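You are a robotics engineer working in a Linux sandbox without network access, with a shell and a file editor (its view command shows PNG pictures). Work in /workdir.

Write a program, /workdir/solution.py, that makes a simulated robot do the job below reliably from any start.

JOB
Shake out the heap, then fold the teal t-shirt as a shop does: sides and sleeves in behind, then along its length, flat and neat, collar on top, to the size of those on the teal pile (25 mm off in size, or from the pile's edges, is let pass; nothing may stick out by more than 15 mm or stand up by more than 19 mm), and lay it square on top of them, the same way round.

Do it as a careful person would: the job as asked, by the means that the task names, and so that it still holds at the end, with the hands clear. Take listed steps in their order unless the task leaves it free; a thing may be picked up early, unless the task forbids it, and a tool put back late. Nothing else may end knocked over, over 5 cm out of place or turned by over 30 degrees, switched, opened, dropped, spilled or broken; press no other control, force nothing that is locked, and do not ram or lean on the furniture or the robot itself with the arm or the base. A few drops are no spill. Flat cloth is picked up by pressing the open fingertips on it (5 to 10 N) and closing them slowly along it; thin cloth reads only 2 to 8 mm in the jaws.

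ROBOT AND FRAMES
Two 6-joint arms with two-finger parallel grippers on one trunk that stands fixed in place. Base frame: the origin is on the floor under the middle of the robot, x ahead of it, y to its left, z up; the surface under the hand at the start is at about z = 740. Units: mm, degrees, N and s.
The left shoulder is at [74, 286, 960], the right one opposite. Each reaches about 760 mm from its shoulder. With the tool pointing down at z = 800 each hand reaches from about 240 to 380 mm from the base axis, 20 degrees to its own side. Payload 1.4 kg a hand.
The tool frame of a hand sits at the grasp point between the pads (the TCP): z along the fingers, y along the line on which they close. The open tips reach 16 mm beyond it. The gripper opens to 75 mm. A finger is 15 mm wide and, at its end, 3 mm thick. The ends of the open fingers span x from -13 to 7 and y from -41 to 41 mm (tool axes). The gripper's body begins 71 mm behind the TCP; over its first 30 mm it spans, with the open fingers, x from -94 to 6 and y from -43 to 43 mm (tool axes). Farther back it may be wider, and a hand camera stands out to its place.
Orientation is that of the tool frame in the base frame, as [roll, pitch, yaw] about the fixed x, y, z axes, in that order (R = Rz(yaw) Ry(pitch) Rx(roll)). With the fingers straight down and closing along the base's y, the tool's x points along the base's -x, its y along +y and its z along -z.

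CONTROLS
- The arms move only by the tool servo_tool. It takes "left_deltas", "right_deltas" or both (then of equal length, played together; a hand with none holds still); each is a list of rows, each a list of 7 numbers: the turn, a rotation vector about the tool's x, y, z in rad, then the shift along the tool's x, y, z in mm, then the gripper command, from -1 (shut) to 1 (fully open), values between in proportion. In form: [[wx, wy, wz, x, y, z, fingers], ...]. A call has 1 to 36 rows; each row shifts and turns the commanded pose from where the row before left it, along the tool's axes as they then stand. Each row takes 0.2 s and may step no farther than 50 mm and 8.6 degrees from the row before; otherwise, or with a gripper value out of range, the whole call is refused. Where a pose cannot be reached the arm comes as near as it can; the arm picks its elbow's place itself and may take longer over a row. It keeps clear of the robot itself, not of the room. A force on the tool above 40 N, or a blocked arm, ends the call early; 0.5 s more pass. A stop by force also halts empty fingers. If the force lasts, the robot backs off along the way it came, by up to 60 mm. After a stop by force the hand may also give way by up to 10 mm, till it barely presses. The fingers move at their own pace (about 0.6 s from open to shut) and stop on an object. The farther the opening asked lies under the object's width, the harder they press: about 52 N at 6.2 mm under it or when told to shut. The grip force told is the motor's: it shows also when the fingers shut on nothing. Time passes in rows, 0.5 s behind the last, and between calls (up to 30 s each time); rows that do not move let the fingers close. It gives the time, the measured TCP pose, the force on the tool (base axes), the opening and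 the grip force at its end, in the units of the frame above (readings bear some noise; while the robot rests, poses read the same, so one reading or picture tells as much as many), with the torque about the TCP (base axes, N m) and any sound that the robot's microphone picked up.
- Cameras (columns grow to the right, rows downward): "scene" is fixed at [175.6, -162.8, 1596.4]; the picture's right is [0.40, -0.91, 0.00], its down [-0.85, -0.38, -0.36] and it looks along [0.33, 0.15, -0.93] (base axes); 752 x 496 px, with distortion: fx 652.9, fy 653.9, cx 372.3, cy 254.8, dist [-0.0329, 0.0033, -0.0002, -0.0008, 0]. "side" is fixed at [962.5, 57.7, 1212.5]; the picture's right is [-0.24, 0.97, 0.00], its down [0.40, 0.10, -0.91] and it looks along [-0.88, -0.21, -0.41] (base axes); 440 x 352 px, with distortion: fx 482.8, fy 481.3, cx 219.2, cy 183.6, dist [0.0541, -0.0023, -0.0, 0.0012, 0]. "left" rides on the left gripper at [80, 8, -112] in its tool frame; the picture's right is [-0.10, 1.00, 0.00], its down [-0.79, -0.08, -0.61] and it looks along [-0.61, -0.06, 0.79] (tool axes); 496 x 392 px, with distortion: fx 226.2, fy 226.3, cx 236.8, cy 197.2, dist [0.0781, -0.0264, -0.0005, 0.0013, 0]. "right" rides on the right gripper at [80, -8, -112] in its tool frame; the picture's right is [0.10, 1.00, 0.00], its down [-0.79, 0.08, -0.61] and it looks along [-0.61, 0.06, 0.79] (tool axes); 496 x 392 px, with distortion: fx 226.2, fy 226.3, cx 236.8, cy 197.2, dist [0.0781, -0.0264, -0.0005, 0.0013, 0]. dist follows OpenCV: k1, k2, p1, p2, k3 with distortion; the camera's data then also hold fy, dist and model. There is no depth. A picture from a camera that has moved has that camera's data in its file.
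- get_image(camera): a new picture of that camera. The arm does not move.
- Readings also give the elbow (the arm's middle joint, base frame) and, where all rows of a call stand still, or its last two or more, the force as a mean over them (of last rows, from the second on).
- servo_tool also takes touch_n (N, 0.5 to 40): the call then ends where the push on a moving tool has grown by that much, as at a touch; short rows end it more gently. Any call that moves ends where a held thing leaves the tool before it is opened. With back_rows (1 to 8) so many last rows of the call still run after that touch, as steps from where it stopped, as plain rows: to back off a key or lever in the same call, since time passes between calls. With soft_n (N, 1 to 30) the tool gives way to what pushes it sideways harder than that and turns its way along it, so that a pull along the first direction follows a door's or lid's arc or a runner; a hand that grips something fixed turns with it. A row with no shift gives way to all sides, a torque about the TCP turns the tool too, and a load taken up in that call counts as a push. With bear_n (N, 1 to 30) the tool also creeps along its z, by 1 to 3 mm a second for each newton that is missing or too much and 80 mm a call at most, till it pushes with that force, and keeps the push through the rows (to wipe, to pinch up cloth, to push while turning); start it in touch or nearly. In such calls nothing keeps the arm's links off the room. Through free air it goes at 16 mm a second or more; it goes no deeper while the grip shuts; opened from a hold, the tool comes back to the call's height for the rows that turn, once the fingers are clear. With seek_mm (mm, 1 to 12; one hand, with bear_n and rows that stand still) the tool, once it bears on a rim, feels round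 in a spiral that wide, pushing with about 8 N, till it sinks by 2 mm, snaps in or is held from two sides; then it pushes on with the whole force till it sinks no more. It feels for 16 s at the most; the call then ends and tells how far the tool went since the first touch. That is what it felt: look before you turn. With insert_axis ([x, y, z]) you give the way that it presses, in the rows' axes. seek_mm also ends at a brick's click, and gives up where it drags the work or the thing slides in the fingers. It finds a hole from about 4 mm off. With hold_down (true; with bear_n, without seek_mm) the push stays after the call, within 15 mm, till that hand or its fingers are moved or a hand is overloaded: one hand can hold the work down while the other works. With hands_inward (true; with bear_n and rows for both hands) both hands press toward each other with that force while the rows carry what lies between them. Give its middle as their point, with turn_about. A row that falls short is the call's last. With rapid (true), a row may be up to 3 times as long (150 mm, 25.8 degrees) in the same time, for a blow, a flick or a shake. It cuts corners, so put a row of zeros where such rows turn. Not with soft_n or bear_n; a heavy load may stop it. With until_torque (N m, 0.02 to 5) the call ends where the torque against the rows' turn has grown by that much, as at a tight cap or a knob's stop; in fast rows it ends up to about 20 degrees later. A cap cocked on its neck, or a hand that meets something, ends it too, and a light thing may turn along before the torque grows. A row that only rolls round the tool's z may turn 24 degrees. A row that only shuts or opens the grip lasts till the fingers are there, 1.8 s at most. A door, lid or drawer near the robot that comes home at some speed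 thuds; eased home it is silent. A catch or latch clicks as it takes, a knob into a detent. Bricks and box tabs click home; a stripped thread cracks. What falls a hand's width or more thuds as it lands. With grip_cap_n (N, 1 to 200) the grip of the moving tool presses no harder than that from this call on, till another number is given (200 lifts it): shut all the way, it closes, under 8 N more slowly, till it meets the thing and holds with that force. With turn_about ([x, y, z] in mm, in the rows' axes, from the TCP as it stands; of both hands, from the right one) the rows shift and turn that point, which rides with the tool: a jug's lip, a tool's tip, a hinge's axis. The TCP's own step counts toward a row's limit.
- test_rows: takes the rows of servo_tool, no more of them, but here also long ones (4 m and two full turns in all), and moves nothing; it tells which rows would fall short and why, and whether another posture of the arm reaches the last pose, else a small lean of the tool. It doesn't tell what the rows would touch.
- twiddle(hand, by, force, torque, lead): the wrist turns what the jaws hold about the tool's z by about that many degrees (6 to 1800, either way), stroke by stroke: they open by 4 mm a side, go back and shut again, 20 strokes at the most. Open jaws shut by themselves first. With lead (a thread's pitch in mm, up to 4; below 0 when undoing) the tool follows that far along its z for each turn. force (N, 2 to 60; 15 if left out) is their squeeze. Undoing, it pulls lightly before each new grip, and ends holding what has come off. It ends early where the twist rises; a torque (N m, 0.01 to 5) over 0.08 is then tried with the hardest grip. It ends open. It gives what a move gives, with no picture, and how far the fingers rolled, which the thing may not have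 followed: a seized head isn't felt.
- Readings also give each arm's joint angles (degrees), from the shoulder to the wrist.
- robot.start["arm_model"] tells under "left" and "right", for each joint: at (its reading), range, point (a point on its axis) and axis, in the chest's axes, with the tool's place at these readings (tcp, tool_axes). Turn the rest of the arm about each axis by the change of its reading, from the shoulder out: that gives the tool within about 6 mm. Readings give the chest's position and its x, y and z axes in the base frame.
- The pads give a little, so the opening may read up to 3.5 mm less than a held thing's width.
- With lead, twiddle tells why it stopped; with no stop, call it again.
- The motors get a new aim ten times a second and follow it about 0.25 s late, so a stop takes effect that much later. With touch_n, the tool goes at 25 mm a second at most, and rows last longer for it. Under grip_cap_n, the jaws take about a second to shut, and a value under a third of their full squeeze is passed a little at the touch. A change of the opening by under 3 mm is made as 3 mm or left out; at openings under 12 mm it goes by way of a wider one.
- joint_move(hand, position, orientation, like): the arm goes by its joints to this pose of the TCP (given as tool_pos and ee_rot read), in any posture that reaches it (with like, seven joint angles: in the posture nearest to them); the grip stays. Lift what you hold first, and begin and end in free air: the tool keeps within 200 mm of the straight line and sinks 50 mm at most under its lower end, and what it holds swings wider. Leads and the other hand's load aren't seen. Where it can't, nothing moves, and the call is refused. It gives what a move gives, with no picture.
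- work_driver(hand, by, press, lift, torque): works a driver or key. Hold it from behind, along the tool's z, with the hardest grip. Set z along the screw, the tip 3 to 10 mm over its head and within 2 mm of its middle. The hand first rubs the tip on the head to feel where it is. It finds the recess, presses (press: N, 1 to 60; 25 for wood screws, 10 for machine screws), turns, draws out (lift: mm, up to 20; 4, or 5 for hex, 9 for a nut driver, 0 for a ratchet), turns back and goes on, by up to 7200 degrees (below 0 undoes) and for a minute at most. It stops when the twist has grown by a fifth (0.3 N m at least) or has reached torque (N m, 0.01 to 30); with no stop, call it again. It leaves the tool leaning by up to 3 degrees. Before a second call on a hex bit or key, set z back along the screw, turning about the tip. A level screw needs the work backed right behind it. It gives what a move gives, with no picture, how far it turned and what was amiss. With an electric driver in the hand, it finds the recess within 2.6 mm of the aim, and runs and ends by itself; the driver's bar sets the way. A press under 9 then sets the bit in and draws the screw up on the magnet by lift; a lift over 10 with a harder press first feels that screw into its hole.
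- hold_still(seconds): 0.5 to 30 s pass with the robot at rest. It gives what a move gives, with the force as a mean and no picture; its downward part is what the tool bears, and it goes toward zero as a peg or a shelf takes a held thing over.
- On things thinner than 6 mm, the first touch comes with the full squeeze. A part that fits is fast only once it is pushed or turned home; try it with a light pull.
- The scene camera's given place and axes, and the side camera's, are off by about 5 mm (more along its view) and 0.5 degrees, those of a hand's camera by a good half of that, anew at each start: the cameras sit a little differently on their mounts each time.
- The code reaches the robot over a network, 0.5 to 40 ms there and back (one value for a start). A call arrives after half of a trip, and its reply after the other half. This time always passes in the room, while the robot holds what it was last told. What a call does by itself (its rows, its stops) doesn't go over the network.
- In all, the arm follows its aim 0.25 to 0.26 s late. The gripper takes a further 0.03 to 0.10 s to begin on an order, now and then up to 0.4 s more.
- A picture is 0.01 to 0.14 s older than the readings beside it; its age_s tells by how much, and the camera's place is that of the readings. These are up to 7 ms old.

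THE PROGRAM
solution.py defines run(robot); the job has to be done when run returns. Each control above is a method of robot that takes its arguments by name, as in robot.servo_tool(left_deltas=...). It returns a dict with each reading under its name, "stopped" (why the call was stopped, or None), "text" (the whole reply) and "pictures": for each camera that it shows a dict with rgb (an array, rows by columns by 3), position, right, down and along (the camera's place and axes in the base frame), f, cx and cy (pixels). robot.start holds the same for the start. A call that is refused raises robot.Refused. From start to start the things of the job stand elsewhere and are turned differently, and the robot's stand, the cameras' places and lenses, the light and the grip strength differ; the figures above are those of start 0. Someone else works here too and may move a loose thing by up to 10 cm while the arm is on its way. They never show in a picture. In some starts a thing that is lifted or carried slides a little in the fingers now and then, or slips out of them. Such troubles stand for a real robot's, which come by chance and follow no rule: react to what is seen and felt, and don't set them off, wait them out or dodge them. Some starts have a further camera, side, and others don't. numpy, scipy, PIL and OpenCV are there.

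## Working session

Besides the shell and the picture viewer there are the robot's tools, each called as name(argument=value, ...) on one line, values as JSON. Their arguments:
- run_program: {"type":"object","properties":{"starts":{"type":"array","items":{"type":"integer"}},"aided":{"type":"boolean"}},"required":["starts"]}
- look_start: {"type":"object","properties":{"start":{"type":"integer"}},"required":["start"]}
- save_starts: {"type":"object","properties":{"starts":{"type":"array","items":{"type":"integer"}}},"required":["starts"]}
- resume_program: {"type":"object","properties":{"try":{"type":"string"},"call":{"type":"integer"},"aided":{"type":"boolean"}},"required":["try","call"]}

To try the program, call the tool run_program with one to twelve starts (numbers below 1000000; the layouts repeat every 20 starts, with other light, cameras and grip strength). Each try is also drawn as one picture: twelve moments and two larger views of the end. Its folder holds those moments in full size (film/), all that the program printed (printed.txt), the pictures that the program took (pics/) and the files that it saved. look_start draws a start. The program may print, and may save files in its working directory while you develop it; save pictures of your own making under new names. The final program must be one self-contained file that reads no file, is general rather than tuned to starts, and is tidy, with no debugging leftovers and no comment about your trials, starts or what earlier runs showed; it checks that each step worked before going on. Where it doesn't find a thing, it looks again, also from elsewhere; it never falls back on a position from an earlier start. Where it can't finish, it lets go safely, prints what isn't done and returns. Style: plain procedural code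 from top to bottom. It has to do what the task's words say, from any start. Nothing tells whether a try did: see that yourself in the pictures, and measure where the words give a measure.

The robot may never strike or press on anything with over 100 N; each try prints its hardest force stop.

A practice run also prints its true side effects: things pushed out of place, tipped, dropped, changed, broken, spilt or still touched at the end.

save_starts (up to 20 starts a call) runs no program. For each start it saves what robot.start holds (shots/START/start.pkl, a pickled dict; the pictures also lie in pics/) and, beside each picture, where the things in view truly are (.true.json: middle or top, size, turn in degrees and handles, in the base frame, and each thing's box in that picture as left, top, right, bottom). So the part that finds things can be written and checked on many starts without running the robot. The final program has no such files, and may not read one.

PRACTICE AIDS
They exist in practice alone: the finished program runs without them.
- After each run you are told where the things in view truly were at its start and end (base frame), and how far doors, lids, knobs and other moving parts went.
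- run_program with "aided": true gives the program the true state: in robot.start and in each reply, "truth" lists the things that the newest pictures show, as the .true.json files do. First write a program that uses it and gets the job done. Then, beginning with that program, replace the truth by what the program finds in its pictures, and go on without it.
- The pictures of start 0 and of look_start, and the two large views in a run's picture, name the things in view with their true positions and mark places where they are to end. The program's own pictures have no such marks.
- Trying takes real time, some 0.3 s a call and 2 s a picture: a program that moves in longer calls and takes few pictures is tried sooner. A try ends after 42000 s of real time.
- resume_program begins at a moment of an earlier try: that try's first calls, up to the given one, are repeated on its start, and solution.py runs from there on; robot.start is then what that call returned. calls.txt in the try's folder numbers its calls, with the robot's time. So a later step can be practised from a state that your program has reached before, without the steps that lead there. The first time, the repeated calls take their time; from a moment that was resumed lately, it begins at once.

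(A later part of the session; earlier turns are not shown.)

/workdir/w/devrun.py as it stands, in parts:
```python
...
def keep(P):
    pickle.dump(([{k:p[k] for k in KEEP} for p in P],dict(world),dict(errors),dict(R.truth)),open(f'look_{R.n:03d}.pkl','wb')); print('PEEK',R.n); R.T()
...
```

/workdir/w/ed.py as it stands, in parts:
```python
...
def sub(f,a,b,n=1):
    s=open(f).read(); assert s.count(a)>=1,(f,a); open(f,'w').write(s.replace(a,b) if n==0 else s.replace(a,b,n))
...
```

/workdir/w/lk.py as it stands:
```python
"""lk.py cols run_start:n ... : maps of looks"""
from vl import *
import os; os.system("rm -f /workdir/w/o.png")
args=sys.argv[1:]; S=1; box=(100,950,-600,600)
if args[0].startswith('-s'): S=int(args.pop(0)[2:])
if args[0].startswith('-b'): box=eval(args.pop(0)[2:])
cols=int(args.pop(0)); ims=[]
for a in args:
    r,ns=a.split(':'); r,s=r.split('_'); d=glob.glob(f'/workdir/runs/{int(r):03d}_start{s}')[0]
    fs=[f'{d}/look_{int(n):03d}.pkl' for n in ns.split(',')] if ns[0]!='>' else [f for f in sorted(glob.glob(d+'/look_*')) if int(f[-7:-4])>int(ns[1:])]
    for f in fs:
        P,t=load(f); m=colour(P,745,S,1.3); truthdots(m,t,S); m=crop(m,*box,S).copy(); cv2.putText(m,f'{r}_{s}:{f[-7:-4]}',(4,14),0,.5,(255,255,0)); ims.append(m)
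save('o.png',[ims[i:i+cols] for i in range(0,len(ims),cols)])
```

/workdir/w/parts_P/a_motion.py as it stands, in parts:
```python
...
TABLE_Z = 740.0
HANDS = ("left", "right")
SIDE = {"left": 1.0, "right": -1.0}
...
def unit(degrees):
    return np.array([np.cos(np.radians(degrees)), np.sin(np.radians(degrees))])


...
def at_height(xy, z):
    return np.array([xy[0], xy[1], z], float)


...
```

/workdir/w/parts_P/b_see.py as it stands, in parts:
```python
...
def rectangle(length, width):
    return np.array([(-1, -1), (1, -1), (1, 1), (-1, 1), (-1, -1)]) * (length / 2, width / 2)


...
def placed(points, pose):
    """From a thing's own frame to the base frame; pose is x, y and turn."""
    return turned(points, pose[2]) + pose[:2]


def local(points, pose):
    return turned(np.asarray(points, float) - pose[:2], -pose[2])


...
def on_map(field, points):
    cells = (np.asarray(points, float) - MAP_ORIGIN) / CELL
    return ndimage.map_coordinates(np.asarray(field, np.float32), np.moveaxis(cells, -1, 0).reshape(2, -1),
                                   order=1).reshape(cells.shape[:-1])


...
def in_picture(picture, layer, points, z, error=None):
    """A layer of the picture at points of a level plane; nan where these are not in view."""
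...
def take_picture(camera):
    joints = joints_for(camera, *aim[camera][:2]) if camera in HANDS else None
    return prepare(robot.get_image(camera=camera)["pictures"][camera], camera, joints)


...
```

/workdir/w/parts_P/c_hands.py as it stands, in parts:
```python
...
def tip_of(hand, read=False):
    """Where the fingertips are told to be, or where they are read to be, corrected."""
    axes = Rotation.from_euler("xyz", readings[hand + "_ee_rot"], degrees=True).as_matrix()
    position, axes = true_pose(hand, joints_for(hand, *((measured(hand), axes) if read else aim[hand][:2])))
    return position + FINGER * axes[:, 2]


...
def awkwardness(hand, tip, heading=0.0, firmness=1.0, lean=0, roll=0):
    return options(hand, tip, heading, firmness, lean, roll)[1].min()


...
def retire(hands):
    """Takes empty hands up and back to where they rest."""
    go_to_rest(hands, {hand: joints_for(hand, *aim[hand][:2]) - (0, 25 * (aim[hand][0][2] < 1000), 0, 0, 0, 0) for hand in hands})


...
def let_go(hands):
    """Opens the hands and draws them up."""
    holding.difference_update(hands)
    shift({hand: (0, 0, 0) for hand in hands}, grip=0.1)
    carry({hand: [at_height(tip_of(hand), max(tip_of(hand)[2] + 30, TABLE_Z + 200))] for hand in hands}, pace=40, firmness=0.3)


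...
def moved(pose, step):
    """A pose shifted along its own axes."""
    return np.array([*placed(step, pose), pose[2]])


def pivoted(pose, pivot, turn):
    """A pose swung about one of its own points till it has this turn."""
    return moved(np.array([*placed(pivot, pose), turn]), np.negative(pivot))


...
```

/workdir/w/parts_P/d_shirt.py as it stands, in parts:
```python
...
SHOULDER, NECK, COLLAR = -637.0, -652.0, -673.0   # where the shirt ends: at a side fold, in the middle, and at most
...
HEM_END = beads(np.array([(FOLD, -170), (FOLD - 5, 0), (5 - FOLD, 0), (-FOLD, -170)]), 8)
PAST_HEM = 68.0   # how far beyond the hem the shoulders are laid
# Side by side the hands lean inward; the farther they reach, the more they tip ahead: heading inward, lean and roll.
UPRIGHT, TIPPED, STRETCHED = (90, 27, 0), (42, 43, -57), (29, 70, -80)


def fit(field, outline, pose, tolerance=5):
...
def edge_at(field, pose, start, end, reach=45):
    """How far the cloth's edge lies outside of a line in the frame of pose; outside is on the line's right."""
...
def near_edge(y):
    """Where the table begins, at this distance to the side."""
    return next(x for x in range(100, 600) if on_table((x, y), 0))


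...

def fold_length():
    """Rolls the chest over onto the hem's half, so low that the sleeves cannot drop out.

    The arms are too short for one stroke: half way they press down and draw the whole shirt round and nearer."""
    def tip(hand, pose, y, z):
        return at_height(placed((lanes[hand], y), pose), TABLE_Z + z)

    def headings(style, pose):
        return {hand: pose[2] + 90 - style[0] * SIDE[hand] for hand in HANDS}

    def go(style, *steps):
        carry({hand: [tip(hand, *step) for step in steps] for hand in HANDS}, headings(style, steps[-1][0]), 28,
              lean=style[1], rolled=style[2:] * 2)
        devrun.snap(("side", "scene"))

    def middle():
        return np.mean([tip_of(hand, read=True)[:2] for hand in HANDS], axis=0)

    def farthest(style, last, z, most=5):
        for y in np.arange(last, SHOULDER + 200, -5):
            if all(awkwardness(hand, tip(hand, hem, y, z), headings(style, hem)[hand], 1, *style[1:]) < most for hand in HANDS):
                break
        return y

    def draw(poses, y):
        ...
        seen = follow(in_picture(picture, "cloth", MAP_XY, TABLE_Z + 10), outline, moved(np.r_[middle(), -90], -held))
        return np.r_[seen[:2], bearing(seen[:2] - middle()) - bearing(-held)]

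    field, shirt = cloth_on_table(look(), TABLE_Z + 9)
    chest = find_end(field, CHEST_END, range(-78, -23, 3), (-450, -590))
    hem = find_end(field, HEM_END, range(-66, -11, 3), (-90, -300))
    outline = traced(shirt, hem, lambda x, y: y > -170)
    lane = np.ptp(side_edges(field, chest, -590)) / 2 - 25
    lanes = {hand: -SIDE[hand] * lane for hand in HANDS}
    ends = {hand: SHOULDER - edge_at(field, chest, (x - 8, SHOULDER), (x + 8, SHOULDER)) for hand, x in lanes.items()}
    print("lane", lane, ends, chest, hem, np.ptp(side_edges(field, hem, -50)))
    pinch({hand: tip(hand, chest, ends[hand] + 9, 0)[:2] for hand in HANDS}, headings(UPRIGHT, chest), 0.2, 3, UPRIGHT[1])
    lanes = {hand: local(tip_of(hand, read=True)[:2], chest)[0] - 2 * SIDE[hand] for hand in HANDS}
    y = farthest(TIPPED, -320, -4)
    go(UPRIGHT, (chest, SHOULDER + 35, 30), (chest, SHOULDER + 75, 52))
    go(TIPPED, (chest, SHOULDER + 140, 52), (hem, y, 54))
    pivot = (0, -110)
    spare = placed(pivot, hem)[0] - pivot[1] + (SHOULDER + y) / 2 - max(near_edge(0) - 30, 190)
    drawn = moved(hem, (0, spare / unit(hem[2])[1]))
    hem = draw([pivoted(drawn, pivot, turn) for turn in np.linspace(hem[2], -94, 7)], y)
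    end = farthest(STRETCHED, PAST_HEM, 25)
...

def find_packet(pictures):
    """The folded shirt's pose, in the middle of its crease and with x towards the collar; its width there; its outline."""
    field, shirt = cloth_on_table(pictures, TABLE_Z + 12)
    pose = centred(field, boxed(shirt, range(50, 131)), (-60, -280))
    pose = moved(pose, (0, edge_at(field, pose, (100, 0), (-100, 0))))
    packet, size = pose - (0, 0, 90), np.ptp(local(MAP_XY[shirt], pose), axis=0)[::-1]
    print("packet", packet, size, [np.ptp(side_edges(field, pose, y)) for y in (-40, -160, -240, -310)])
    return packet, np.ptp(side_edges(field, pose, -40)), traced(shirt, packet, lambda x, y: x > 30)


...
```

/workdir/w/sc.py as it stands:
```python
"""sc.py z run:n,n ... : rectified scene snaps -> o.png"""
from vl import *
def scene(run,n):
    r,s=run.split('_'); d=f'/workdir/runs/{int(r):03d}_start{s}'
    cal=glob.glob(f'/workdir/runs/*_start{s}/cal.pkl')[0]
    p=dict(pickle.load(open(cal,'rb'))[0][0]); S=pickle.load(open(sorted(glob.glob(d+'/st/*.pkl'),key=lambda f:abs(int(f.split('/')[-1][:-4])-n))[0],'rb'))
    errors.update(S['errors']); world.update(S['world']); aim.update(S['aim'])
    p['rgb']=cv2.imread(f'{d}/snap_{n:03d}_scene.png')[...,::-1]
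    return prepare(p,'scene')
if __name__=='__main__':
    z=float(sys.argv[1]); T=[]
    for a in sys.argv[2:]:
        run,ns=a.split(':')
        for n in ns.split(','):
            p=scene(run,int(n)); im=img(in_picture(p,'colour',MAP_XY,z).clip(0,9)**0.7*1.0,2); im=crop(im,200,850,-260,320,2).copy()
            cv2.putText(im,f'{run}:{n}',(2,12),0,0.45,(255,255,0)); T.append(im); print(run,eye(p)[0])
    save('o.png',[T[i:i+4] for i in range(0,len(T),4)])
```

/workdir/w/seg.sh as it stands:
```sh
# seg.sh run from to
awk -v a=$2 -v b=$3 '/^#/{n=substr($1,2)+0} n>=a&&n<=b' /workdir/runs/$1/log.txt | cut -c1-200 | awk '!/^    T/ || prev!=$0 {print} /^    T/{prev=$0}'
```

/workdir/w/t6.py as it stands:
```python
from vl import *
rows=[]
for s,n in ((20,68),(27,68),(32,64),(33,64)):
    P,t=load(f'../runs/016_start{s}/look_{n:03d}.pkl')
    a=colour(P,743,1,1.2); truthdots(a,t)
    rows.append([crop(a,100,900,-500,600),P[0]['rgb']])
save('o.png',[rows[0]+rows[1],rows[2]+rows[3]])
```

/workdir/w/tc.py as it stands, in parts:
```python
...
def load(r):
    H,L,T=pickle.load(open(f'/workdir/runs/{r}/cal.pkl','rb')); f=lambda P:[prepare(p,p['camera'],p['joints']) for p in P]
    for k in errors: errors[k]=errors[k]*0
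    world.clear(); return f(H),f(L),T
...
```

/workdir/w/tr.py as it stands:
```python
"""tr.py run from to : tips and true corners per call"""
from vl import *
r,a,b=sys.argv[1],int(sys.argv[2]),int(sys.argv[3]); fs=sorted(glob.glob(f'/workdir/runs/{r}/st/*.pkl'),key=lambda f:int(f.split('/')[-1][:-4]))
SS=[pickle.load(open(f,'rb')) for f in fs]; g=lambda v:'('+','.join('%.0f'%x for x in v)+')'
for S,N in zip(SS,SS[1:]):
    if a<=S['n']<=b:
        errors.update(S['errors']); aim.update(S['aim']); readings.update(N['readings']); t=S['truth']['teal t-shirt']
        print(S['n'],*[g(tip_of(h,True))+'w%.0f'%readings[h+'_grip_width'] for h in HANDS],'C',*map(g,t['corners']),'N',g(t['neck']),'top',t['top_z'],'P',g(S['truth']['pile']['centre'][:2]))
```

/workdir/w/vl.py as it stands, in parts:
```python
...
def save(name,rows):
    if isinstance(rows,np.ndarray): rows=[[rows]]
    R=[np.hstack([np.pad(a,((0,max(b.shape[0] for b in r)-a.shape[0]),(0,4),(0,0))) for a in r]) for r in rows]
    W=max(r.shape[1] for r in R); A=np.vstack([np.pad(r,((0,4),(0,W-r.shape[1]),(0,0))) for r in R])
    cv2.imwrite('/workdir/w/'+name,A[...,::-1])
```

```bash
cd /workdir/w; python3 tr.py 080_start156 276 316 | cut -c1-170; cd ..; sh w/seg.sh 080_start156 277 314 | grep -v '^    T'; awk '/^def stack/,/^def put_board/' w/parts_N/d_shirt.py; sh w/seg.sh 083_start165 284 330 | grep -v '^    T'
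```

```text
276 (339,261,1096)w0 (338,-302,1088)w0 C (628,168,758) (602,-99,751) (910,-118,764) (923,149,758) N (887,-7,754) top 784.0 P (399,25)
277 (660,185,845)w45 (635,-124,843)w45 C (628,168,758) (602,-99,751) (910,-118,764) (923,149,758) N (887,-7,754) top 784.0 P (399,25)
278 (658,185,791)w45 (632,-124,787)w45 C (628,168,758) (602,-99,751) (910,-118,764) (923,149,758) N (887,-7,754) top 784.0 P (399,25)
279 (657,184,761)w45 (634,-123,763)w45 C (628,168,758) (602,-99,751) (910,-118,764) (923,149,758) N (887,-7,754) top 784.0 P (399,25)
280 (659,159,770)w45 (634,-93,766)w45 C (628,168,758) (601,-99,751) (910,-118,764) (923,149,758) N (887,-7,754) top 784.0 P (399,25)
283 (659,131,770)w45 (643,-70,770)w45 C (627,160,757) (609,-100,763) (910,-118,764) (923,149,758) N (887,-7,754) top 784.0 P (399,25)
286 (659,130,770)w5 (643,-69,771)w5 C (633,152,774) (613,-92,780) (910,-118,764) (923,149,758) N (887,-7,754) top 785.0 P (399,25)
287 (645,142,822)w5 (624,-86,825)w5 C (619,160,825) (596,-104,834) (880,-121,764) (897,144,758) N (858,-10,754) top 835.0 P (399,25)
290 (432,136,819)w5 (419,-93,820)w5 C (406,154,826) (392,-115,834) (685,-123,765) (695,144,769) N (663,-9,754) top 836.0 P (399,25)
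293 (267,145,814)w5 (254,-77,813)w5 C (247,163,831) (227,-93,821) (537,-107,796) (555,168,795) N (572,7,776) top 841.0 P (378,28)
296 (267,145,814)w5 (250,-80,811)w30 C (247,163,831) (228,-102,813) (537,-107,796) (555,168,795) N (572,7,776) top 841.0 P (378,28)
297 (267,145,814)w5 (232,-151,853)w30 C (247,163,831) (222,-104,803) (537,-107,796) (554,168,795) N (572,7,777) top 841.0 P (378,28)
300 (267,145,814)w5 (233,-151,854)w0 C (247,163,831) (222,-104,803) (537,-107,796) (554,168,795) N (572,7,777) top 841.0 P (378,28)
301 (267,145,814)w5 (256,-64,800)w0 C (247,163,831) (222,-104,803) (537,-107,796) (554,168,795) N (572,7,777) top 841.0 P (378,28)
304 (268,147,813)w30 (256,-64,800)w0 C (241,171,820) (223,-104,802) (537,-107,796) (554,168,795) N (572,7,777) top 828.0 P (378,28)
305 (255,218,855)w30 (256,-64,800)w0 C (238,174,811) (223,-104,802) (537,-107,796) (554,168,795) N (572,7,777) top 823.0 P (378,28)
308 (255,218,855)w30 (252,-68,854)w0 C (238,174,811) (222,-105,802) (537,-107,796) (554,168,795) N (572,7,777) top 823.0 P (378,28)
311 (340,260,1097)w30 (341,-298,1090)w0 C (238,174,811) (222,-105,802) (537,-107,796) (554,168,795) N (572,7,777) top 823.0 P (378,28)
314 (340,260,1097)w30 (341,-298,1090)w0 C (238,174,811) (222,-105,802) (537,-107,796) (554,168,795) N (572,7,777) top 823.0 P (378,28)
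315 (357,-51,944)w0 (341,-298,1090)w0 C (238,174,811) (222,-105,802) (537,-107,796) (554,168,795) N (572,7,777) top 823.0 P (378,28)
#277 2r 363.2s 7R  |l 649,196,856 e6,-1,13 F-2,-2,1 w44.6 |r 613,-133,863 e5,-6,11 F-1,-1,1 w44.8
#278 1r 364.1s 2  |l 646,196,802 e4,-1,12 F-2,-2,1 w44.6 |r 610,-133,807 e2,-6,7 F-2,0,2 w44.8
#279 2r 365.2s 3  |l 645,195,772 e3,-2,18 F-5,-0,2 w44.6 |r 611,-132,782 e3,-5,20 F-6,-1,6 w44.6
#280 5r 366.8s 5  |l 648,170,780 e5,2,11 F-4,-0,1 w44.6 |r 611,-101,786 e-1,-2,5 F-2,-0,-0 w44.8
#283 16r 368.2s 4  |l 648,142,781 e4,2,11 F2,2,-0 w44.6 |r 621,-78,790 e3,-7,10 F-4,-1,2 w44.6
#286 18r 369.4s 1  |l 648,141,781 e4,1,11 F-2,0,1 w5.4 |r 621,-78,790 e4,-6,10 F-2,1,1 w5.0
grips {'left': array([ 37.7, 111.9, 741.8]), 'right': array([  38.3, -116.5,  743.6])}
#287 23r 370.9s 5  |l 635,153,832 e1,-6,-5 F6,0,-3 w5.4 |r 602,-94,845 e-2,-2,-4 F4,1,-2 w4.9
#290 47r 373.6s 10  |l 421,146,832 e2,-5,2 F3,-1,-3 w5.4 |r 397,-102,844 e2,-2,2 F2,1,-2 w4.9
#293 45r 375.8s 8  |l 262,150,831 e6,-5,10 F-2,-0,2 w5.2 |r 242,-74,839 e6,4,8 F-1,-1,1 w4.7
#296 16r 376.8s 1  |r 238,-77,836 e2,1,5 F-0,-1,-0 w29.5
#297 28r 378.5s 6  |r 226,-151,874 e-3,-2,-3 F-0,1,-1 w29.5
#300 15r 379.5s 1  |r 227,-151,875 e-2,-2,-2 F-1,1,-1 w0.0
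#301 26r 381.0s 5  |r 244,-58,827 e3,1,7 F-0,-1,2 w0.0
#304 15r 382.0s 1  |l 263,151,830 e7,-4,9 F0,0,1 w30.2
#305 25r 383.7s 6  |l 252,224,870 e-1,-1,2 F1,-1,-2 w30.2
#308 13r 384.9s 3  |r 240,-61,880 e-1,-3,-2 F1,0,-1 w0.0
#311 2r 386.5s 5R  |l 414,246,1043 e-1,-3,7 F-3,-1,-2 w30.2 |r 412,-171,1046 e-3,-1,5 F-3,-0,-2 w0.0
#314 2r 387.9s 4R  |l 336,258,1116 e1,-4,5 F2,1,2 w30.2 |r 337,-299,1116 e0,1,4 F1,0,1 w0.0
MARK stack 314 14:18:03
    board [407.0, 20.0, 744.0] -4.0 [407.3  21.6  -4.4]
def stack():
    """Brings the board before the folded shirt and draws the shirt up onto the pile, crease first."""
    pictures = look()
    find_board(pictures)
    packet, width, outline = find_packet(pictures)
    move_board(moved(packet * (1, 1, 0), (-BOARD_SIZE[0] / 2 - 20, -3)))
    pictures = look()
    find_board(pictures)
    packet = follow(cloth_on_table(pictures, TABLE_Z + 12)[0], outline, packet)
    end = moved(world["board"], (-PILE_SIZE[0] / 2 - 6, 3)) + (0, 0, 1)
    grips = scoop(packet, width)
    steer(grips, packet, [(0, 0, 40), (-10, 2, 85)], 20)
    steer(grips, end, [(330, 2, 85), (170, 2, 75)])
    steer(grips, end, [(0, 2, 75), (0, 2, 62)], 25, 70, 30)
    release(grips, end, 52, 70, 30)


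def put_board_back():
#284 4r 363.7s 7R  |l 588,177,861 e2,-1,7 F-0,0,1 w45.2 |r 667,-148,846 e9,-4,15 F5,-1,-0 w45.4
#285 2r 364.6s 2  |l 586,178,809 e1,-1,7 F-2,-1,3 w45.2 |r 666,-147,795 e8,-3,15 F-3,-1,2 w45.4
#286 2r 365.7s 3  |l 586,175,785 e0,-3,20 F-6,2,5 w45.2 |r 665,-147,766 e7,-3,23 F-5,-1,3 w45.4
#287 11r 367.4s 6  |l 596,153,794 e3,2,12 F-4,-0,2 w45.2 |r 663,-121,775 e7,-4,13 F-2,-1,2 w45.4
#290 27r 368.9s 4  |l 604,126,795 e3,3,11 F-2,0,1 w45.2 |r 660,-93,776 e6,-4,14 F-6,-0,2 w45.4
#293 23r 370.0s 1  |l 604,126,795 e3,3,11 F-2,1,1 w6.2 |r 661,-94,774 e6,-4,12 F-1,0,1 w4.7
grips {'left': array([ 37.9, 113.1, 743.8]), 'right': array([  39.5, -116.8,  747. ])}
#294 27r 371.6s 5  |l 589,138,848 e2,-1,-2 F5,-1,-3 w6.2 |r 651,-112,826 e3,0,-6 F3,-0,-2 w4.7
#297 59r 374.6s 11  |l 402,136,839 e3,-2,2 F0,-0,-0 w6.2 |r 401,-122,824 e3,-5,3 F1,-0,-1 w4.7
#300 22r 375.8s 3  |l 345,141,841 e2,-1,4 F2,0,-2 w6.1 |r 345,-117,829 e7,-4,5 F2,1,-1 w4.5
#303 24r 376.9s 2R  |l 297,140,845 e6,-3,7 F2,0,-3 w6.1 |r 296,-111,835 e11,-2,8 F2,0,-1 w4.5
#306 21r 377.9s 2R  |l 249,136,848 e9,-4,8 F4,-1,0 w6.1 |r 244,-105,839 e13,1,9 F2,0,-0 w4.5
#309 15r 378.7s 1  |l 248,133,837 e6,-4,10 F-1,2,1 w6.0 |r 240,-105,827 e9,1,10 F-1,-1,0 w4.5
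#312 15r 379.6s 1  |r 240,-104,827 e9,1,10 F0,-1,1 w30.6
#313 27r 381.4s 6R  |r 222,-174,870 e2,-3,2 F-0,1,-3 w30.6
#316 14r 382.3s 1  |r 222,-173,871 e2,-2,3 F1,0,-0 w0.0
#317 26r 383.9s 5  |r 245,-87,814 e8,2,9 F2,-1,2 w0.0
#320 17r 384.8s 1  |l 244,135,834 e2,-2,7 F-2,1,-0 w30.2
#321 33r 386.5s 6  |l 238,212,874 e-3,-2,3 F0,0,-2 w30.0
#324 21r 387.7s 3  |r 240,-91,868 e2,-2,1 F-2,0,-1 w0.0
#327 2r 389.3s 5R  |l 418,237,1046 e2,-1,8 F-4,-0,-2 w30.0 |r 418,-190,1045 e1,-1,9 F-4,0,-2 w0.0
#330 1r 390.7s 4R  |l 337,261,1120 e2,-0,9 F2,-0,1 w30.0 |r 343,-300,1120 e6,-0,9 F-0,0,2 w0.0
MARK stack 330 16:28:07
    board [395.0, 8.0, 744.0] -4.0 [393.5   8.4  -4.5]
```

```bash
cd /workdir; python3 w/lk.py -s3 -b380,900,-480,340 3 '83_165:140' '83_177:142' '80_156:139' '77_130:139' 2>&1 | tail -3; python3 - <<'E'
import cv2
a=cv2.imread('/workdir/w/o.png'); print(a.shape)
E
python3 w/lk.py -s3 -b380,900,-480,340 2 '83_165:140' '83_177:142' '80_156:139' '77_130:139'
```

```text
(1256, 2964, 3)
```

View /workdir/w/o.png

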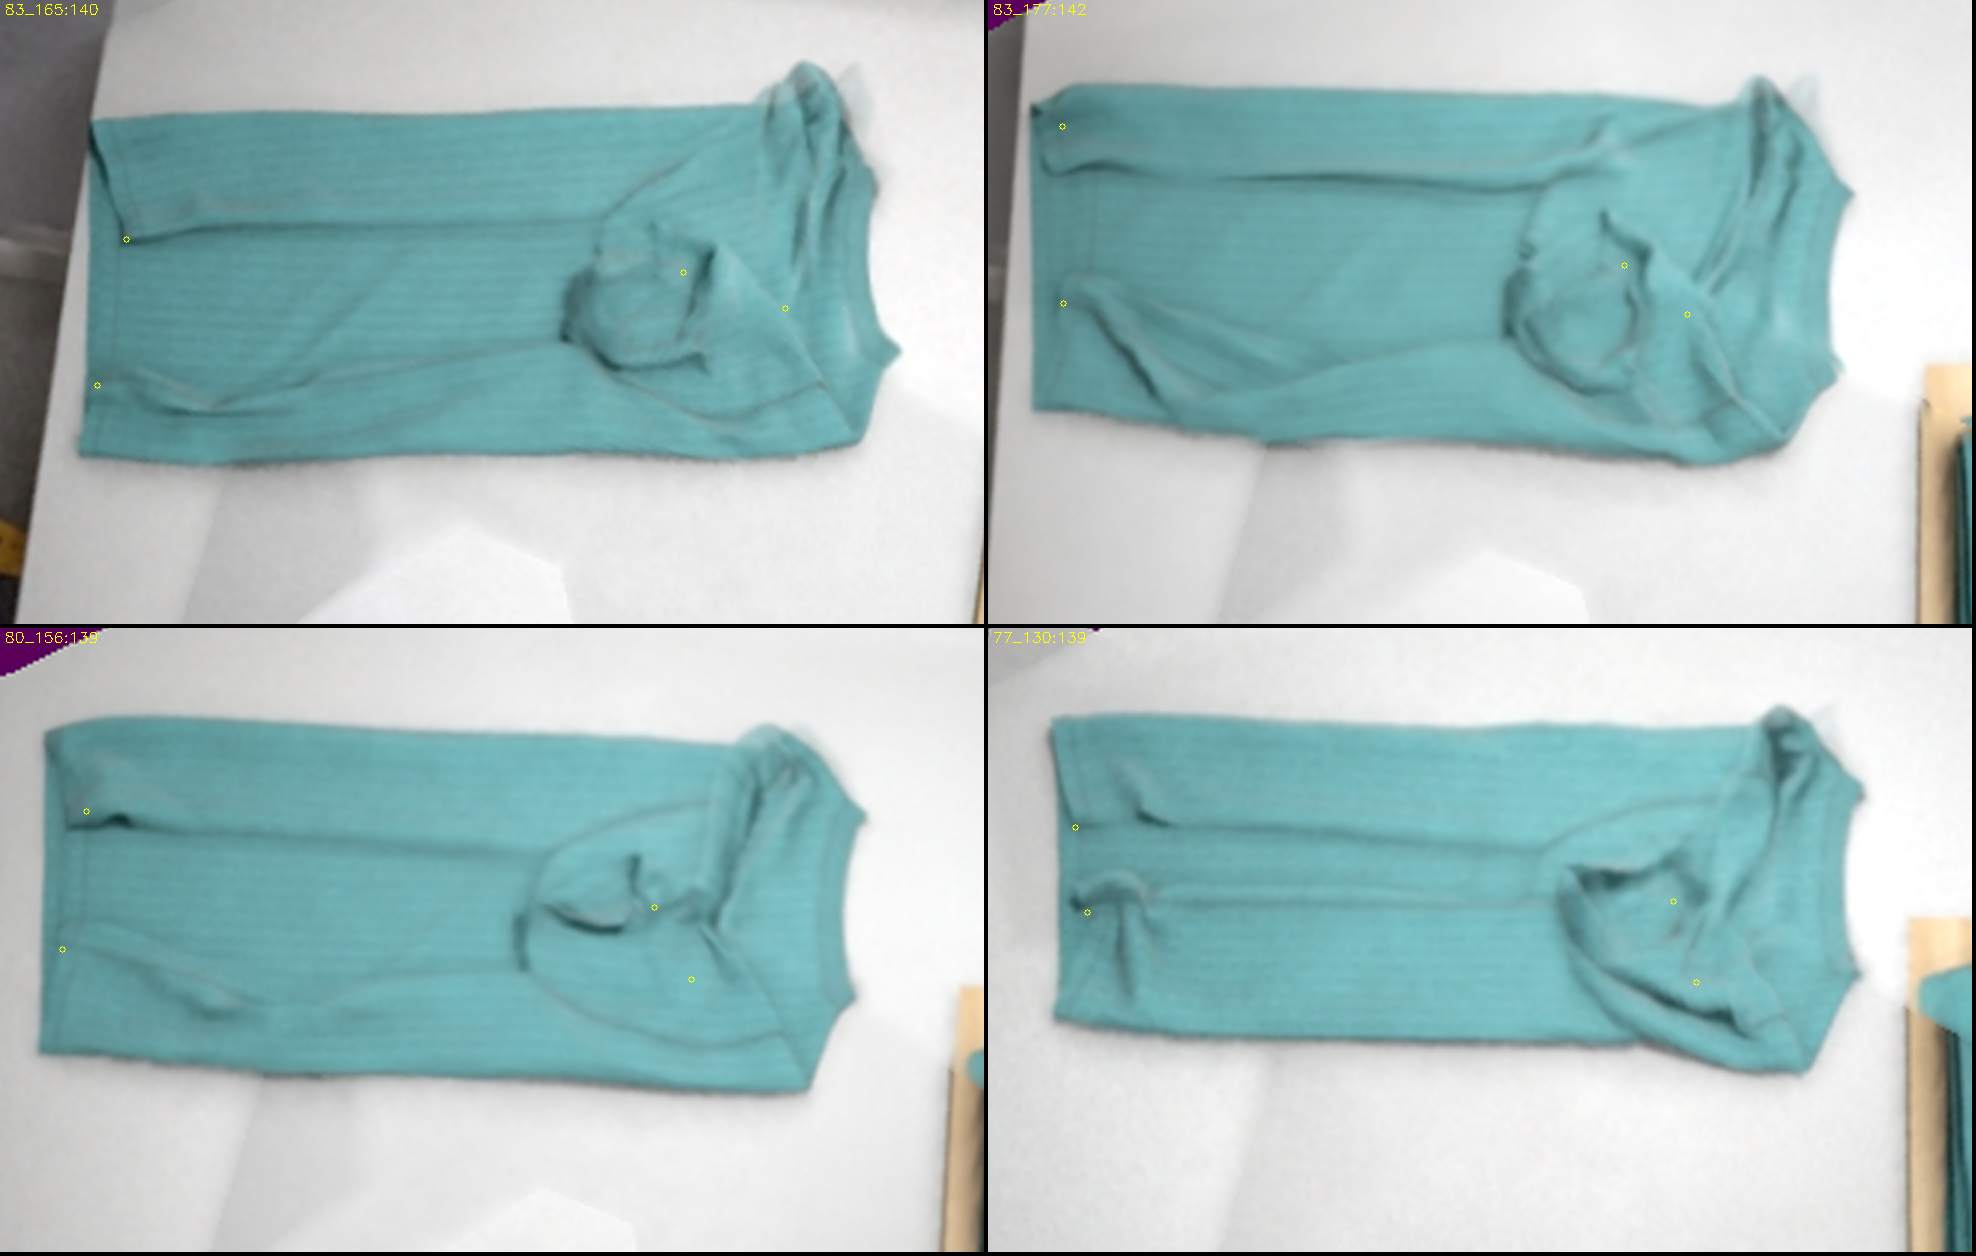

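```bash
cd /workdir/w; cat ed.py; cat > t_pr.py <<'E'
from sc import *
def find_print(orange, pose):
    """The middle and the slant of the lower edge of the print's orange bars, in the frame of pose; None if not in full view."""
    grid = np.moveaxis(np.mgrid[-100:101:2, -400:0:1.0], 0, -1)
    labels, count = ndimage.label(ndimage.binary_closing(on_map(orange, placed(grid, pose)) > 0.5, np.ones((3, 13))))
    bars = labels == 1 + np.bincount(labels.ravel(), minlength=2)[1:].argmax()
    x, y = grid[np.arange(len(grid)), bars.argmax(1)][bars.any(1)].T
    print('   n',len(x),bars.sum()*2,end=' ')
    if len(x) < 45: return None
    slant, height = np.polyfit(x[5:-10] - x.mean(), y[5:-10], 1)
    return x.mean(), height, slant
for run,hem,ns in [('83_165',[689.2,39.3,-87],(177,180,183)),('83_177',[685,37,-90.4],(178,181,184)),('80_156',[683.5,39.5,-89],(175,178,181)),('77_130',[571.9,133.5,-87.2],(188,))]:
    for n in ns:
        p=scene(run,n); hem=np.array(hem,float)
        r=find_print(in_picture(p,'wood',MAP_XY,765),hem)
        if r is None: print(run,n,None); continue
        x,y,s=r
        try: c=edge_at(in_picture(p,'cloth',MAP_XY,752),hem,(-110,y-85),(110,y-85),50)+85
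        except Trouble: c=np.nan
        print(run,n,'x %.1f y %.1f slant %.1f crease %.1f'%(x,y,np.degrees(s),c))
E
python3 t_pr.py
```

```text
import re
def sub(f,a,b,n=1):
    s=open(f).read(); assert s.count(a)>=1,(f,a); open(f,'w').write(s.replace(a,b) if n==0 else s.replace(a,b,n))
def fn(f,name,text):
    s=open(f).read(); m=re.search(r'^def %s\(.*?(\n\n\n|\Z)'%name,s,flags=re.S|re.M); assert m,(f,name)
    open(f,'w').write(s[:m.start()]+(text.strip('\n')+('\n\n\n' if m.end()<len(s) else '\n') if text else '')+s[m.end():])
A,B,C,D=['/workdir/w/parts/'+n+'.py' for n in('a_motion','b_see','c_hands','d_shirt')]
   n 55 3242 83_165 177 x 14.0 y -361.9 slant 13.8 crease nan
   n 54 3290 83_165 180 x 13.0 y -127.4 slant 13.8 crease 115.5
   n 54 3240 83_165 183 x 13.0 y -125.7 slant 15.3 crease 116.0
   n 57 1766 83_177 178 x 20.0 y -389.8 slant -1.5 crease nan
   n 59 3606 83_177 181 x 16.0 y -171.0 slant -0.3 crease 96.0
   n 59 3548 83_177 184 x 16.0 y -169.1 slant -1.6 crease 95.0
   n 60 3098 80_156 175 x 25.0 y -378.2 slant -6.5 crease nan
   n 60 3700 80_156 178 x 13.0 y -145.1 slant -5.8 crease 96.0
   n 60 3682 80_156 181 x 13.0 y -144.2 slant -6.5 crease 96.0
   n 61 3742 77_130 188 x 4.0 y -147.9 slant -5.2 crease 102.5
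```

```bash
cd /workdir/w; cat fin.py; ls ../runs/077_start130/look_2* ../runs/078_start130/look_*; ls ../runs/083_start165/snap_34* ../runs/080_start156/snap_32* ../runs/078_start130/snap*scene*; python3 sc.py 805 83_165:344 80_156:328
```

```text
"""fin.py run_start:n ... : each scan picture mapped at the folded shirt's height, with the pile's true outline"""
from vl import *
rows=[]
for a in sys.argv[1:]:
    r,n=a.split(':'); r,s=r.split('_'); P,t=load(f'/workdir/runs/{int(r):03d}_start{s}/look_{int(n):03d}.pkl'); p=t['pile']; pose=np.array([*p['centre'][:2],p['yaw']+90])
    g=np.moveaxis(np.mgrid[250:-250:-1,200:-200:-1],0,-1).astype(float); G=placed(g,pose); row=[]
    for q in P:
        m=(np.nan_to_num(in_picture(q,'colour',G,800))[...,::-1].clip(0,1)**.7*255).astype(np.uint8).copy(); cv2.rectangle(m,(57,64),(343,436),(0,0,255),1)
        e=local(eye(q)[0][:2],pose); cv2.circle(m,(int(200-e[1]),int(250-e[0])),5,(255,0,255),2)
        T=t['teal t-shirt']
        for c in T['corners']+[T['neck']]: e=local(c[:2],pose); cv2.circle(m,(int(200-e[1]),int(250-e[0])),3,(0,255,255),1)
        row.append(m)
    rows+=[row[:3],row[3:]]
save('o.png',rows)
../runs/077_start130/look_204.pkl
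../runs/077_start130/look_211.pkl
../runs/077_start130/look_226.pkl
../runs/077_start130/look_257.pkl
../runs/077_start130/look_269.pkl
../runs/077_start130/look_281.pkl
../runs/077_start130/look_293.pkl
../runs/080_start156/snap_328_scene.png
../runs/083_start165/snap_344_scene.png
83_165 [ 278.9  104.2 1683.7]
80_156 [ 251.4  103.5 1692.7]ls: cannot access '../runs/078_start130/look_*': No such file or directory
ls: cannot access '../runs/078_start130/snap*scene*': No such file or directory
```

```bash
cd /workdir/w; cat > fs.py <<'E'
"""fs.py run:n ... : final scene snap in the pile's frame, with the pile's outline and true corners -> o.png"""
from sc import *
T=[]
for a in sys.argv[1:]:
    run,n=a.split(':'); n=int(n); p=scene(run,n); r,s=run.split('_'); d=f'/workdir/runs/{int(r):03d}_start{s}'
    t=pickle.load(open(sorted(glob.glob(d+'/st/*.pkl'),key=lambda f:abs(int(f.split('/')[-1][:-4])-n))[0],'rb'))['truth']; q=t['pile']; pose=np.array([*q['centre'][:2],q['yaw']+90])
    G=placed(np.moveaxis(np.mgrid[250:-250:-.5,200:-200:-.5],0,-1),pose)
    m=(np.nan_to_num(in_picture(p,'colour',G,800)).clip(0,1)**.7*255).astype(np.uint8).copy(); cv2.rectangle(m,(114,128),(686,872),(255,0,0),1); cv2.rectangle(m,(64,78),(736,922),(255,160,0),1)
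    for c in t['teal t-shirt']['corners']+[t['teal t-shirt']['neck']]: e=local(c[:2],pose); cv2.circle(m,(int(400-2*e[1]),int(500-2*e[0])),4,(255,255,0),1)
    cv2.putText(m,a,(2,14),0,0.5,(255,0,255)); T.append(m)
save('o.png',[T[i:i+2] for i in range(0,len(T),2)])
E
python3 fs.py 83_165:344 80_156:328
```

```text
(no output)
```

View /workdir/w/o.png

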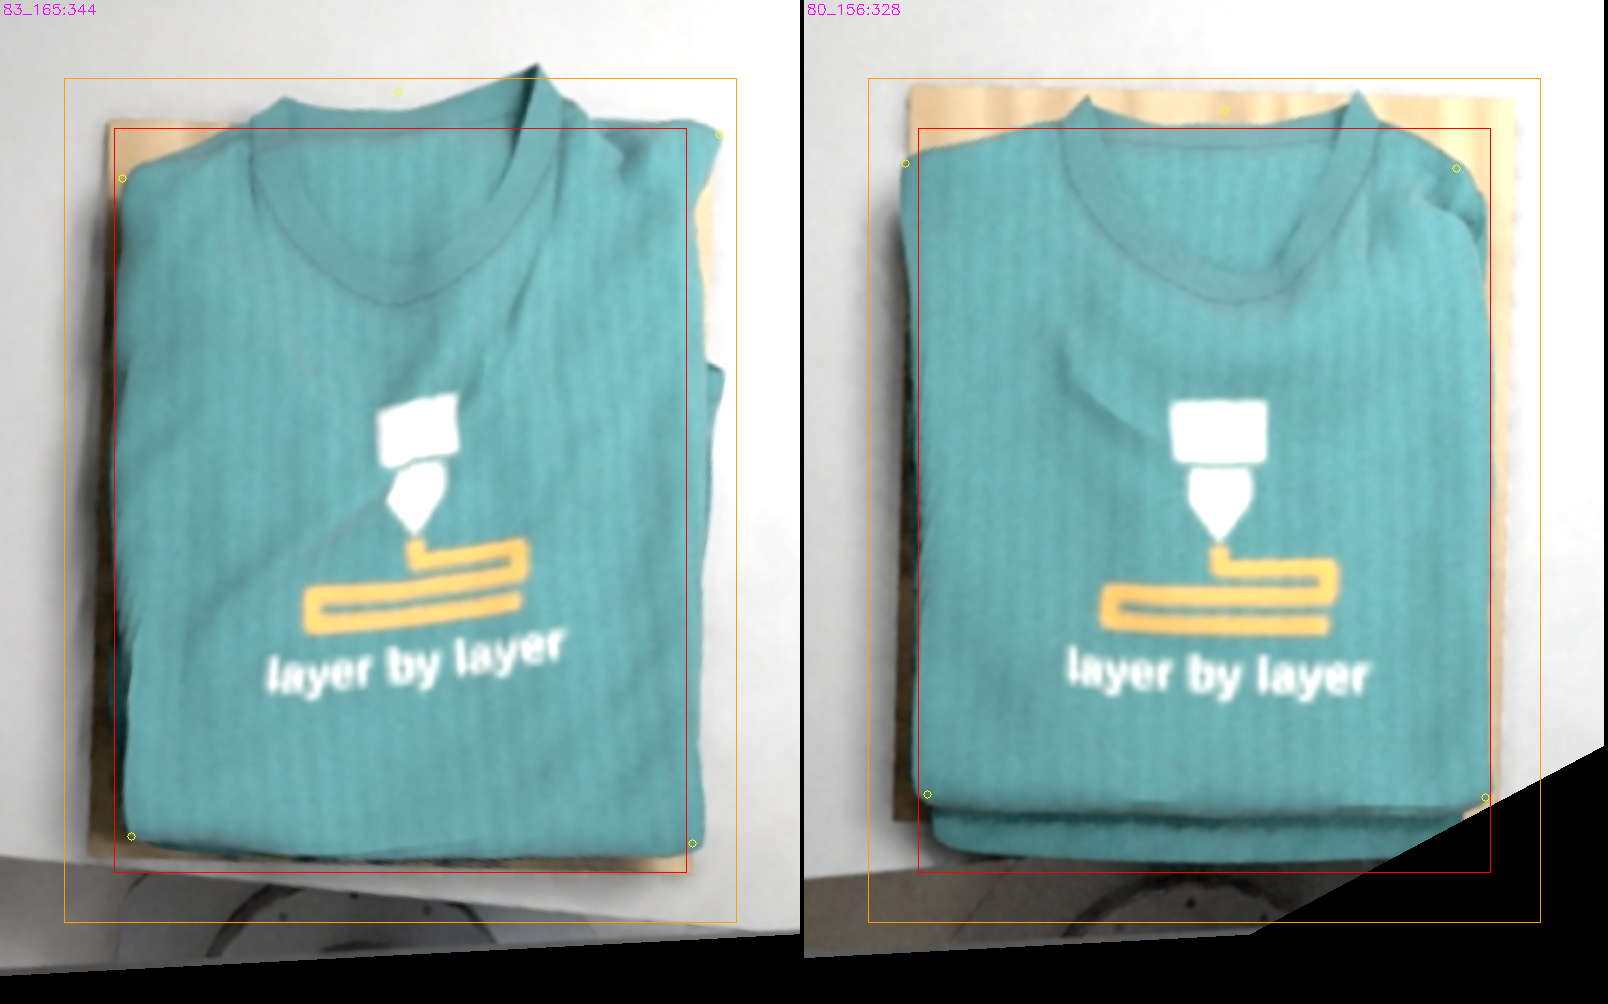

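```bash
cd /workdir/w; python3 - <<'E'
from ed import *
sub(D,'''PAST_HEM = 68.0   # how far beyond the hem the shoulders are laid
# Side by side the hands lean inward; the farther they reach, the more they tip ahead: heading inward, lean and roll.
UPRIGHT, TIPPED, STRETCHED = (90, 27, 0), (42, 43, -57), (29, 70, -80)
''','''PAST_HEM = 68.0   # how far beyond the hem the shoulders are laid
ABOVE_CREASE = 99.0   # how far the print's orange bars then are from the crease
# Side by side the hands lean inward; to reach far, they also tip ahead: heading inward, lean and roll.
UPRIGHT, TIPPED = (90, 27, 0), (42, 43, -57)
''')
s=open(D).read()
s=s.replace('''def fold_length():''','''def chest_overlap(hem):
    """How far the print's orange bars are from the crease, and their slant; None unless both are in view."""
    picture = take_picture("scene")
    devrun.keep([picture])
    grid = np.moveaxis(np.mgrid[-100:101:2, -330:-50], 0, -1)
    orange = in_picture(picture, "wood", placed(grid, hem), TABLE_Z + 25) > 0.5
    labels, _ = ndimage.label(ndimage.binary_closing(orange, np.ones((3, 13))))
    bars = labels == 1 + np.bincount(labels.ravel(), minlength=2)[1:].argmax()
    x, y = grid[np.arange(len(grid)), bars.argmax(1)][bars.any(1)].T
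    if 48 < len(x) < 68:
        slant, y = np.polyfit(x[5:-10] - x.mean(), y[5:-10], 1)
        with suppress(Trouble):
            return 80 + edge_at(in_picture(picture, "cloth", MAP_XY, TABLE_Z + 12), hem, (-110, y - 80), (110, y - 80), 60), slant


def fold_length():''')
a=s.index('''    lanes = {hand: local(tip_of(hand, read=True)[:2], chest)[0] - 2 * SIDE[hand]''')
b=s.index('''def find_packet''')
s=s[:a]+'''    lanes = {hand: local(tip_of(hand, read=True)[:2], chest)[0] for hand in HANDS}
    y = farthest(-320, -4, 5)
    go(UPRIGHT, (chest, SHOULDER + 35, 30), (chest, SHOULDER + 75, 52))
    go(TIPPED, (chest, SHOULDER + 140, 52), (hem, y, 54))
    pivot = (0, -110)
    spare = placed(pivot, hem)[0] - pivot[1] + (SHOULDER + y) / 2 - max(near_edge(0) - 55, 155)
    drawn = moved(hem, (0, spare / unit(hem[2])[1]))
    hem = draw([pivoted(drawn, pivot, turn) for turn in np.linspace(hem[2], -94, 7)], y)
    print("stroke", lanes, y, drawn, hem)
    y = -40
    go(TIPPED, (hem, local(middle(), hem)[1] + 10, 48), (hem, -170, 62), (hem, -110, 75), (hem, y, 105))
    for gain in (1.5, 2):   # the crease moves half as far as the hands
        distance, slant = chest_overlap(hem) or (ABOVE_CREASE + (y + 30 - PAST_HEM) / 2, 0)
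        print("overlap", y, distance, np.degrees(slant))
        leads = {hand: leads[hand] + SIDE[hand] * np.clip(0.4 * slant * lane, -12, 12) for hand in HANDS}
        y = farthest(y + 30 + max(0, gain * (ABOVE_CREASE - distance)), 27, 10) - 30
        go(TIPPED, (hem, y, 120))
    print("overlap", y, leads)
    lanes = {hand: x + 4 * SIDE[hand] for hand, x in lanes.items()}
    go(TIPPED, (hem, y + 20, 70), (hem, y + 30, 27))
    print("overlap", chest_overlap(hem))
    let_go(HANDS)
    retire(HANDS)


'''+s[b:]
s=s.replace('''        return at_height(placed((lanes[hand], y), pose), TABLE_Z + z)
''','''        return at_height(placed((lanes[hand], y + leads[hand]), pose), TABLE_Z + z)
''')
s=s.replace('''    def farthest(style, last, z, most=5):
        for y in np.arange(last, SHOULDER + 200, -5):
            if all(awkwardness(hand, tip(hand, hem, y, z), headings(style, hem)[hand], 1, *style[1:]) < most for hand in HANDS):''','''    def farthest(last, z, most):
        for y in np.arange(last, SHOULDER + 200, -5):
            if all(awkwardness(hand, tip(hand, hem, y, z), headings(TIPPED, hem)[hand], 1, *TIPPED[1:]) < most for hand in HANDS):''')
s=s.replace('''    lanes = {hand: -SIDE[hand] * lane for hand in HANDS}
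''','''    lanes, leads = {hand: -SIDE[hand] * lane - 5 for hand in HANDS}, dict.fromkeys(HANDS, 0)
''')
s=s.replace("ends[hand] + 9, 0)","ends[hand] + 6 + 3 * SIDE[hand], 0)")
s=s.replace('''    end = moved(world["board"], (-PILE_SIZE[0] / 2 - 6, 3)) + (0, 0, 1)''','''    end = moved(world["board"], (-PILE_SIZE[0] / 2 - 16, 4)) + (0, 0, 1)''')
open(D,'w').write(s)
E
cat /tmp/t6.py; cat ft.py; cat fake.py | head -120
```

```text
import glob,re,c_hands
d.devrun.keep=lambda *a:0; V=1
d.devrun.snap=lambda *a:V and print('   ',*[(tip_of(h),np.array(stance(h))) for h in HANDS])
W0,E0=pickle.load(open('runs/077_start130/look_123.pkl','rb'))[1:3]
def setw(f): W,E=pickle.load(open(f'runs/{f}.pkl','rb'))[1:3]; world.update(W); errors.update(E); holding.clear(); d.look=lambda *a:pics(f)
setw('077_start130/look_123'); ca=d.carry
def car(*a,**k): ca(*a,**k); d.devrun.snap()
d.carry=car
fold_second_side(*fold_first_side()); d.carry=ca
setw('077_start130/look_154'); d.take_picture=lambda c:pics('077_start130/look_175')[0]; fo=d.follow
d.follow=lambda f,o,p:(fo(f,o,p),p+(15,15,0))[1]
fold_length(); d.follow=fo
setw('077_start130/look_226'); push_away()
setw('077_start130/look_257'); d.move_board=lambda g:(print(g),setw('077_start130/look_300')); stack()
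"""ft.py state 'code': run code on the fake robot"""
import sys,pickle,types; sys.path[:0]=['/workdir/w','/workdir/w/parts']
import fake, devrun
from d_shirt import *
import d_shirt as d
def setup(st):
    global r
    S=pickle.load(open(f'/workdir/runs/{st}.pkl','rb')); world.update(S['world']); errors.update(S['errors'])
    r=fake.Fake(); devrun.setall('robot',r); readings.update(r.start); devrun.MODS[2].devrun=d.devrun=types.SimpleNamespace(snap=lambda *a:print({h:(tip_of(h),joints_for(h,*aim[h][:2])) for h in HANDS}))
    for h in HANDS: aim[h]=[measured(h),None,1.0]; adopt_measured(h); adrift.clear()
def pics(f):
    P,W,E,T=pickle.load(open(f'/workdir/runs/{f}.pkl','rb')); return [prepare(p,p['camera'],p['joints']) for p in P]
if __name__=='__main__': setup(sys.argv[1]); exec(sys.argv[2])
"""a robot that just follows, to catch errors in the code"""
import sys,pickle,os; sys.path.insert(0,'/workdir/w'); sys.path.insert(0,'/workdir/w/parts')
from a_motion import *
import a_motion as c
class Fake:
    class Refused(Exception): pass
    def __init__(s,length=640):
        s.p={h:list(pose_for(h,REST[h]))+[1.] for h in HANDS}; s.t=0; s.start=s.rd(); s.L=length
    def rd(s):
        r={'stopped':None,'text':'','time_s':round(s.t,1)}
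        P={h:s.p[h][0].copy() for h in HANDS}
        if len(holding)==2:
            d=P['left']-P['right']; n=np.linalg.norm(d)
            if n>s.L: P['left']-=d/n*(n-s.L)/2; P['right']+=d/n*(n-s.L)/2
        for h in HANDS:
            r[h+'_tool_pos']=P[h]; r[h+'_ee_rot']=Rotation.from_matrix(s.p[h][1]).as_euler('xyz',degrees=True); r[h+'_grip_width']=max(3.0,37.5*(s.p[h][2]+1)); r[h+'_contact_force']=[0,0,max(0,755-P[h][2])*.3]
        return r
    def servo_tool(s,rapid=False,**k):
        import caps; worst=(999,)
        for i in range(len(k.get('left_deltas') or k.get('right_deltas'))):
          worst=min(worst,caps.clearance(*[joints_for(h,*s.p[h][:2]) for h in HANDS])+(i,s.p['left'][0].round(),s.p['right'][0].round()),key=lambda w:w[0])
          for h in HANDS:
            for row in k.get(h+'_deltas',[])[i:i+1]:
                assert np.linalg.norm(row[3:6])<(150 if rapid else 50) and np.degrees(np.linalg.norm(row[:3]))<(25.8 if rapid else 8.6),row
                p,A,g=s.p[h]; s.p[h]=[p+A@row[3:6],A@Rotation.from_rotvec(row[:3]).as_matrix(),row[6]]
                q=joints_for(h,*s.p[h][:2]); assert np.linalg.norm(pose_for(h,q)[0]-s.p[h][0])<.5 and (q>JOINT_LOW-4).all() and (q<JOINT_HIGH+4).all(),(h,q)
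        if worst[0]<30: print('   CLASH?',round(worst[0]),*worst[1:])
        s.t+=.5+.2*len(k.get('left_deltas') or k.get('right_deltas')); return s.rd()
```

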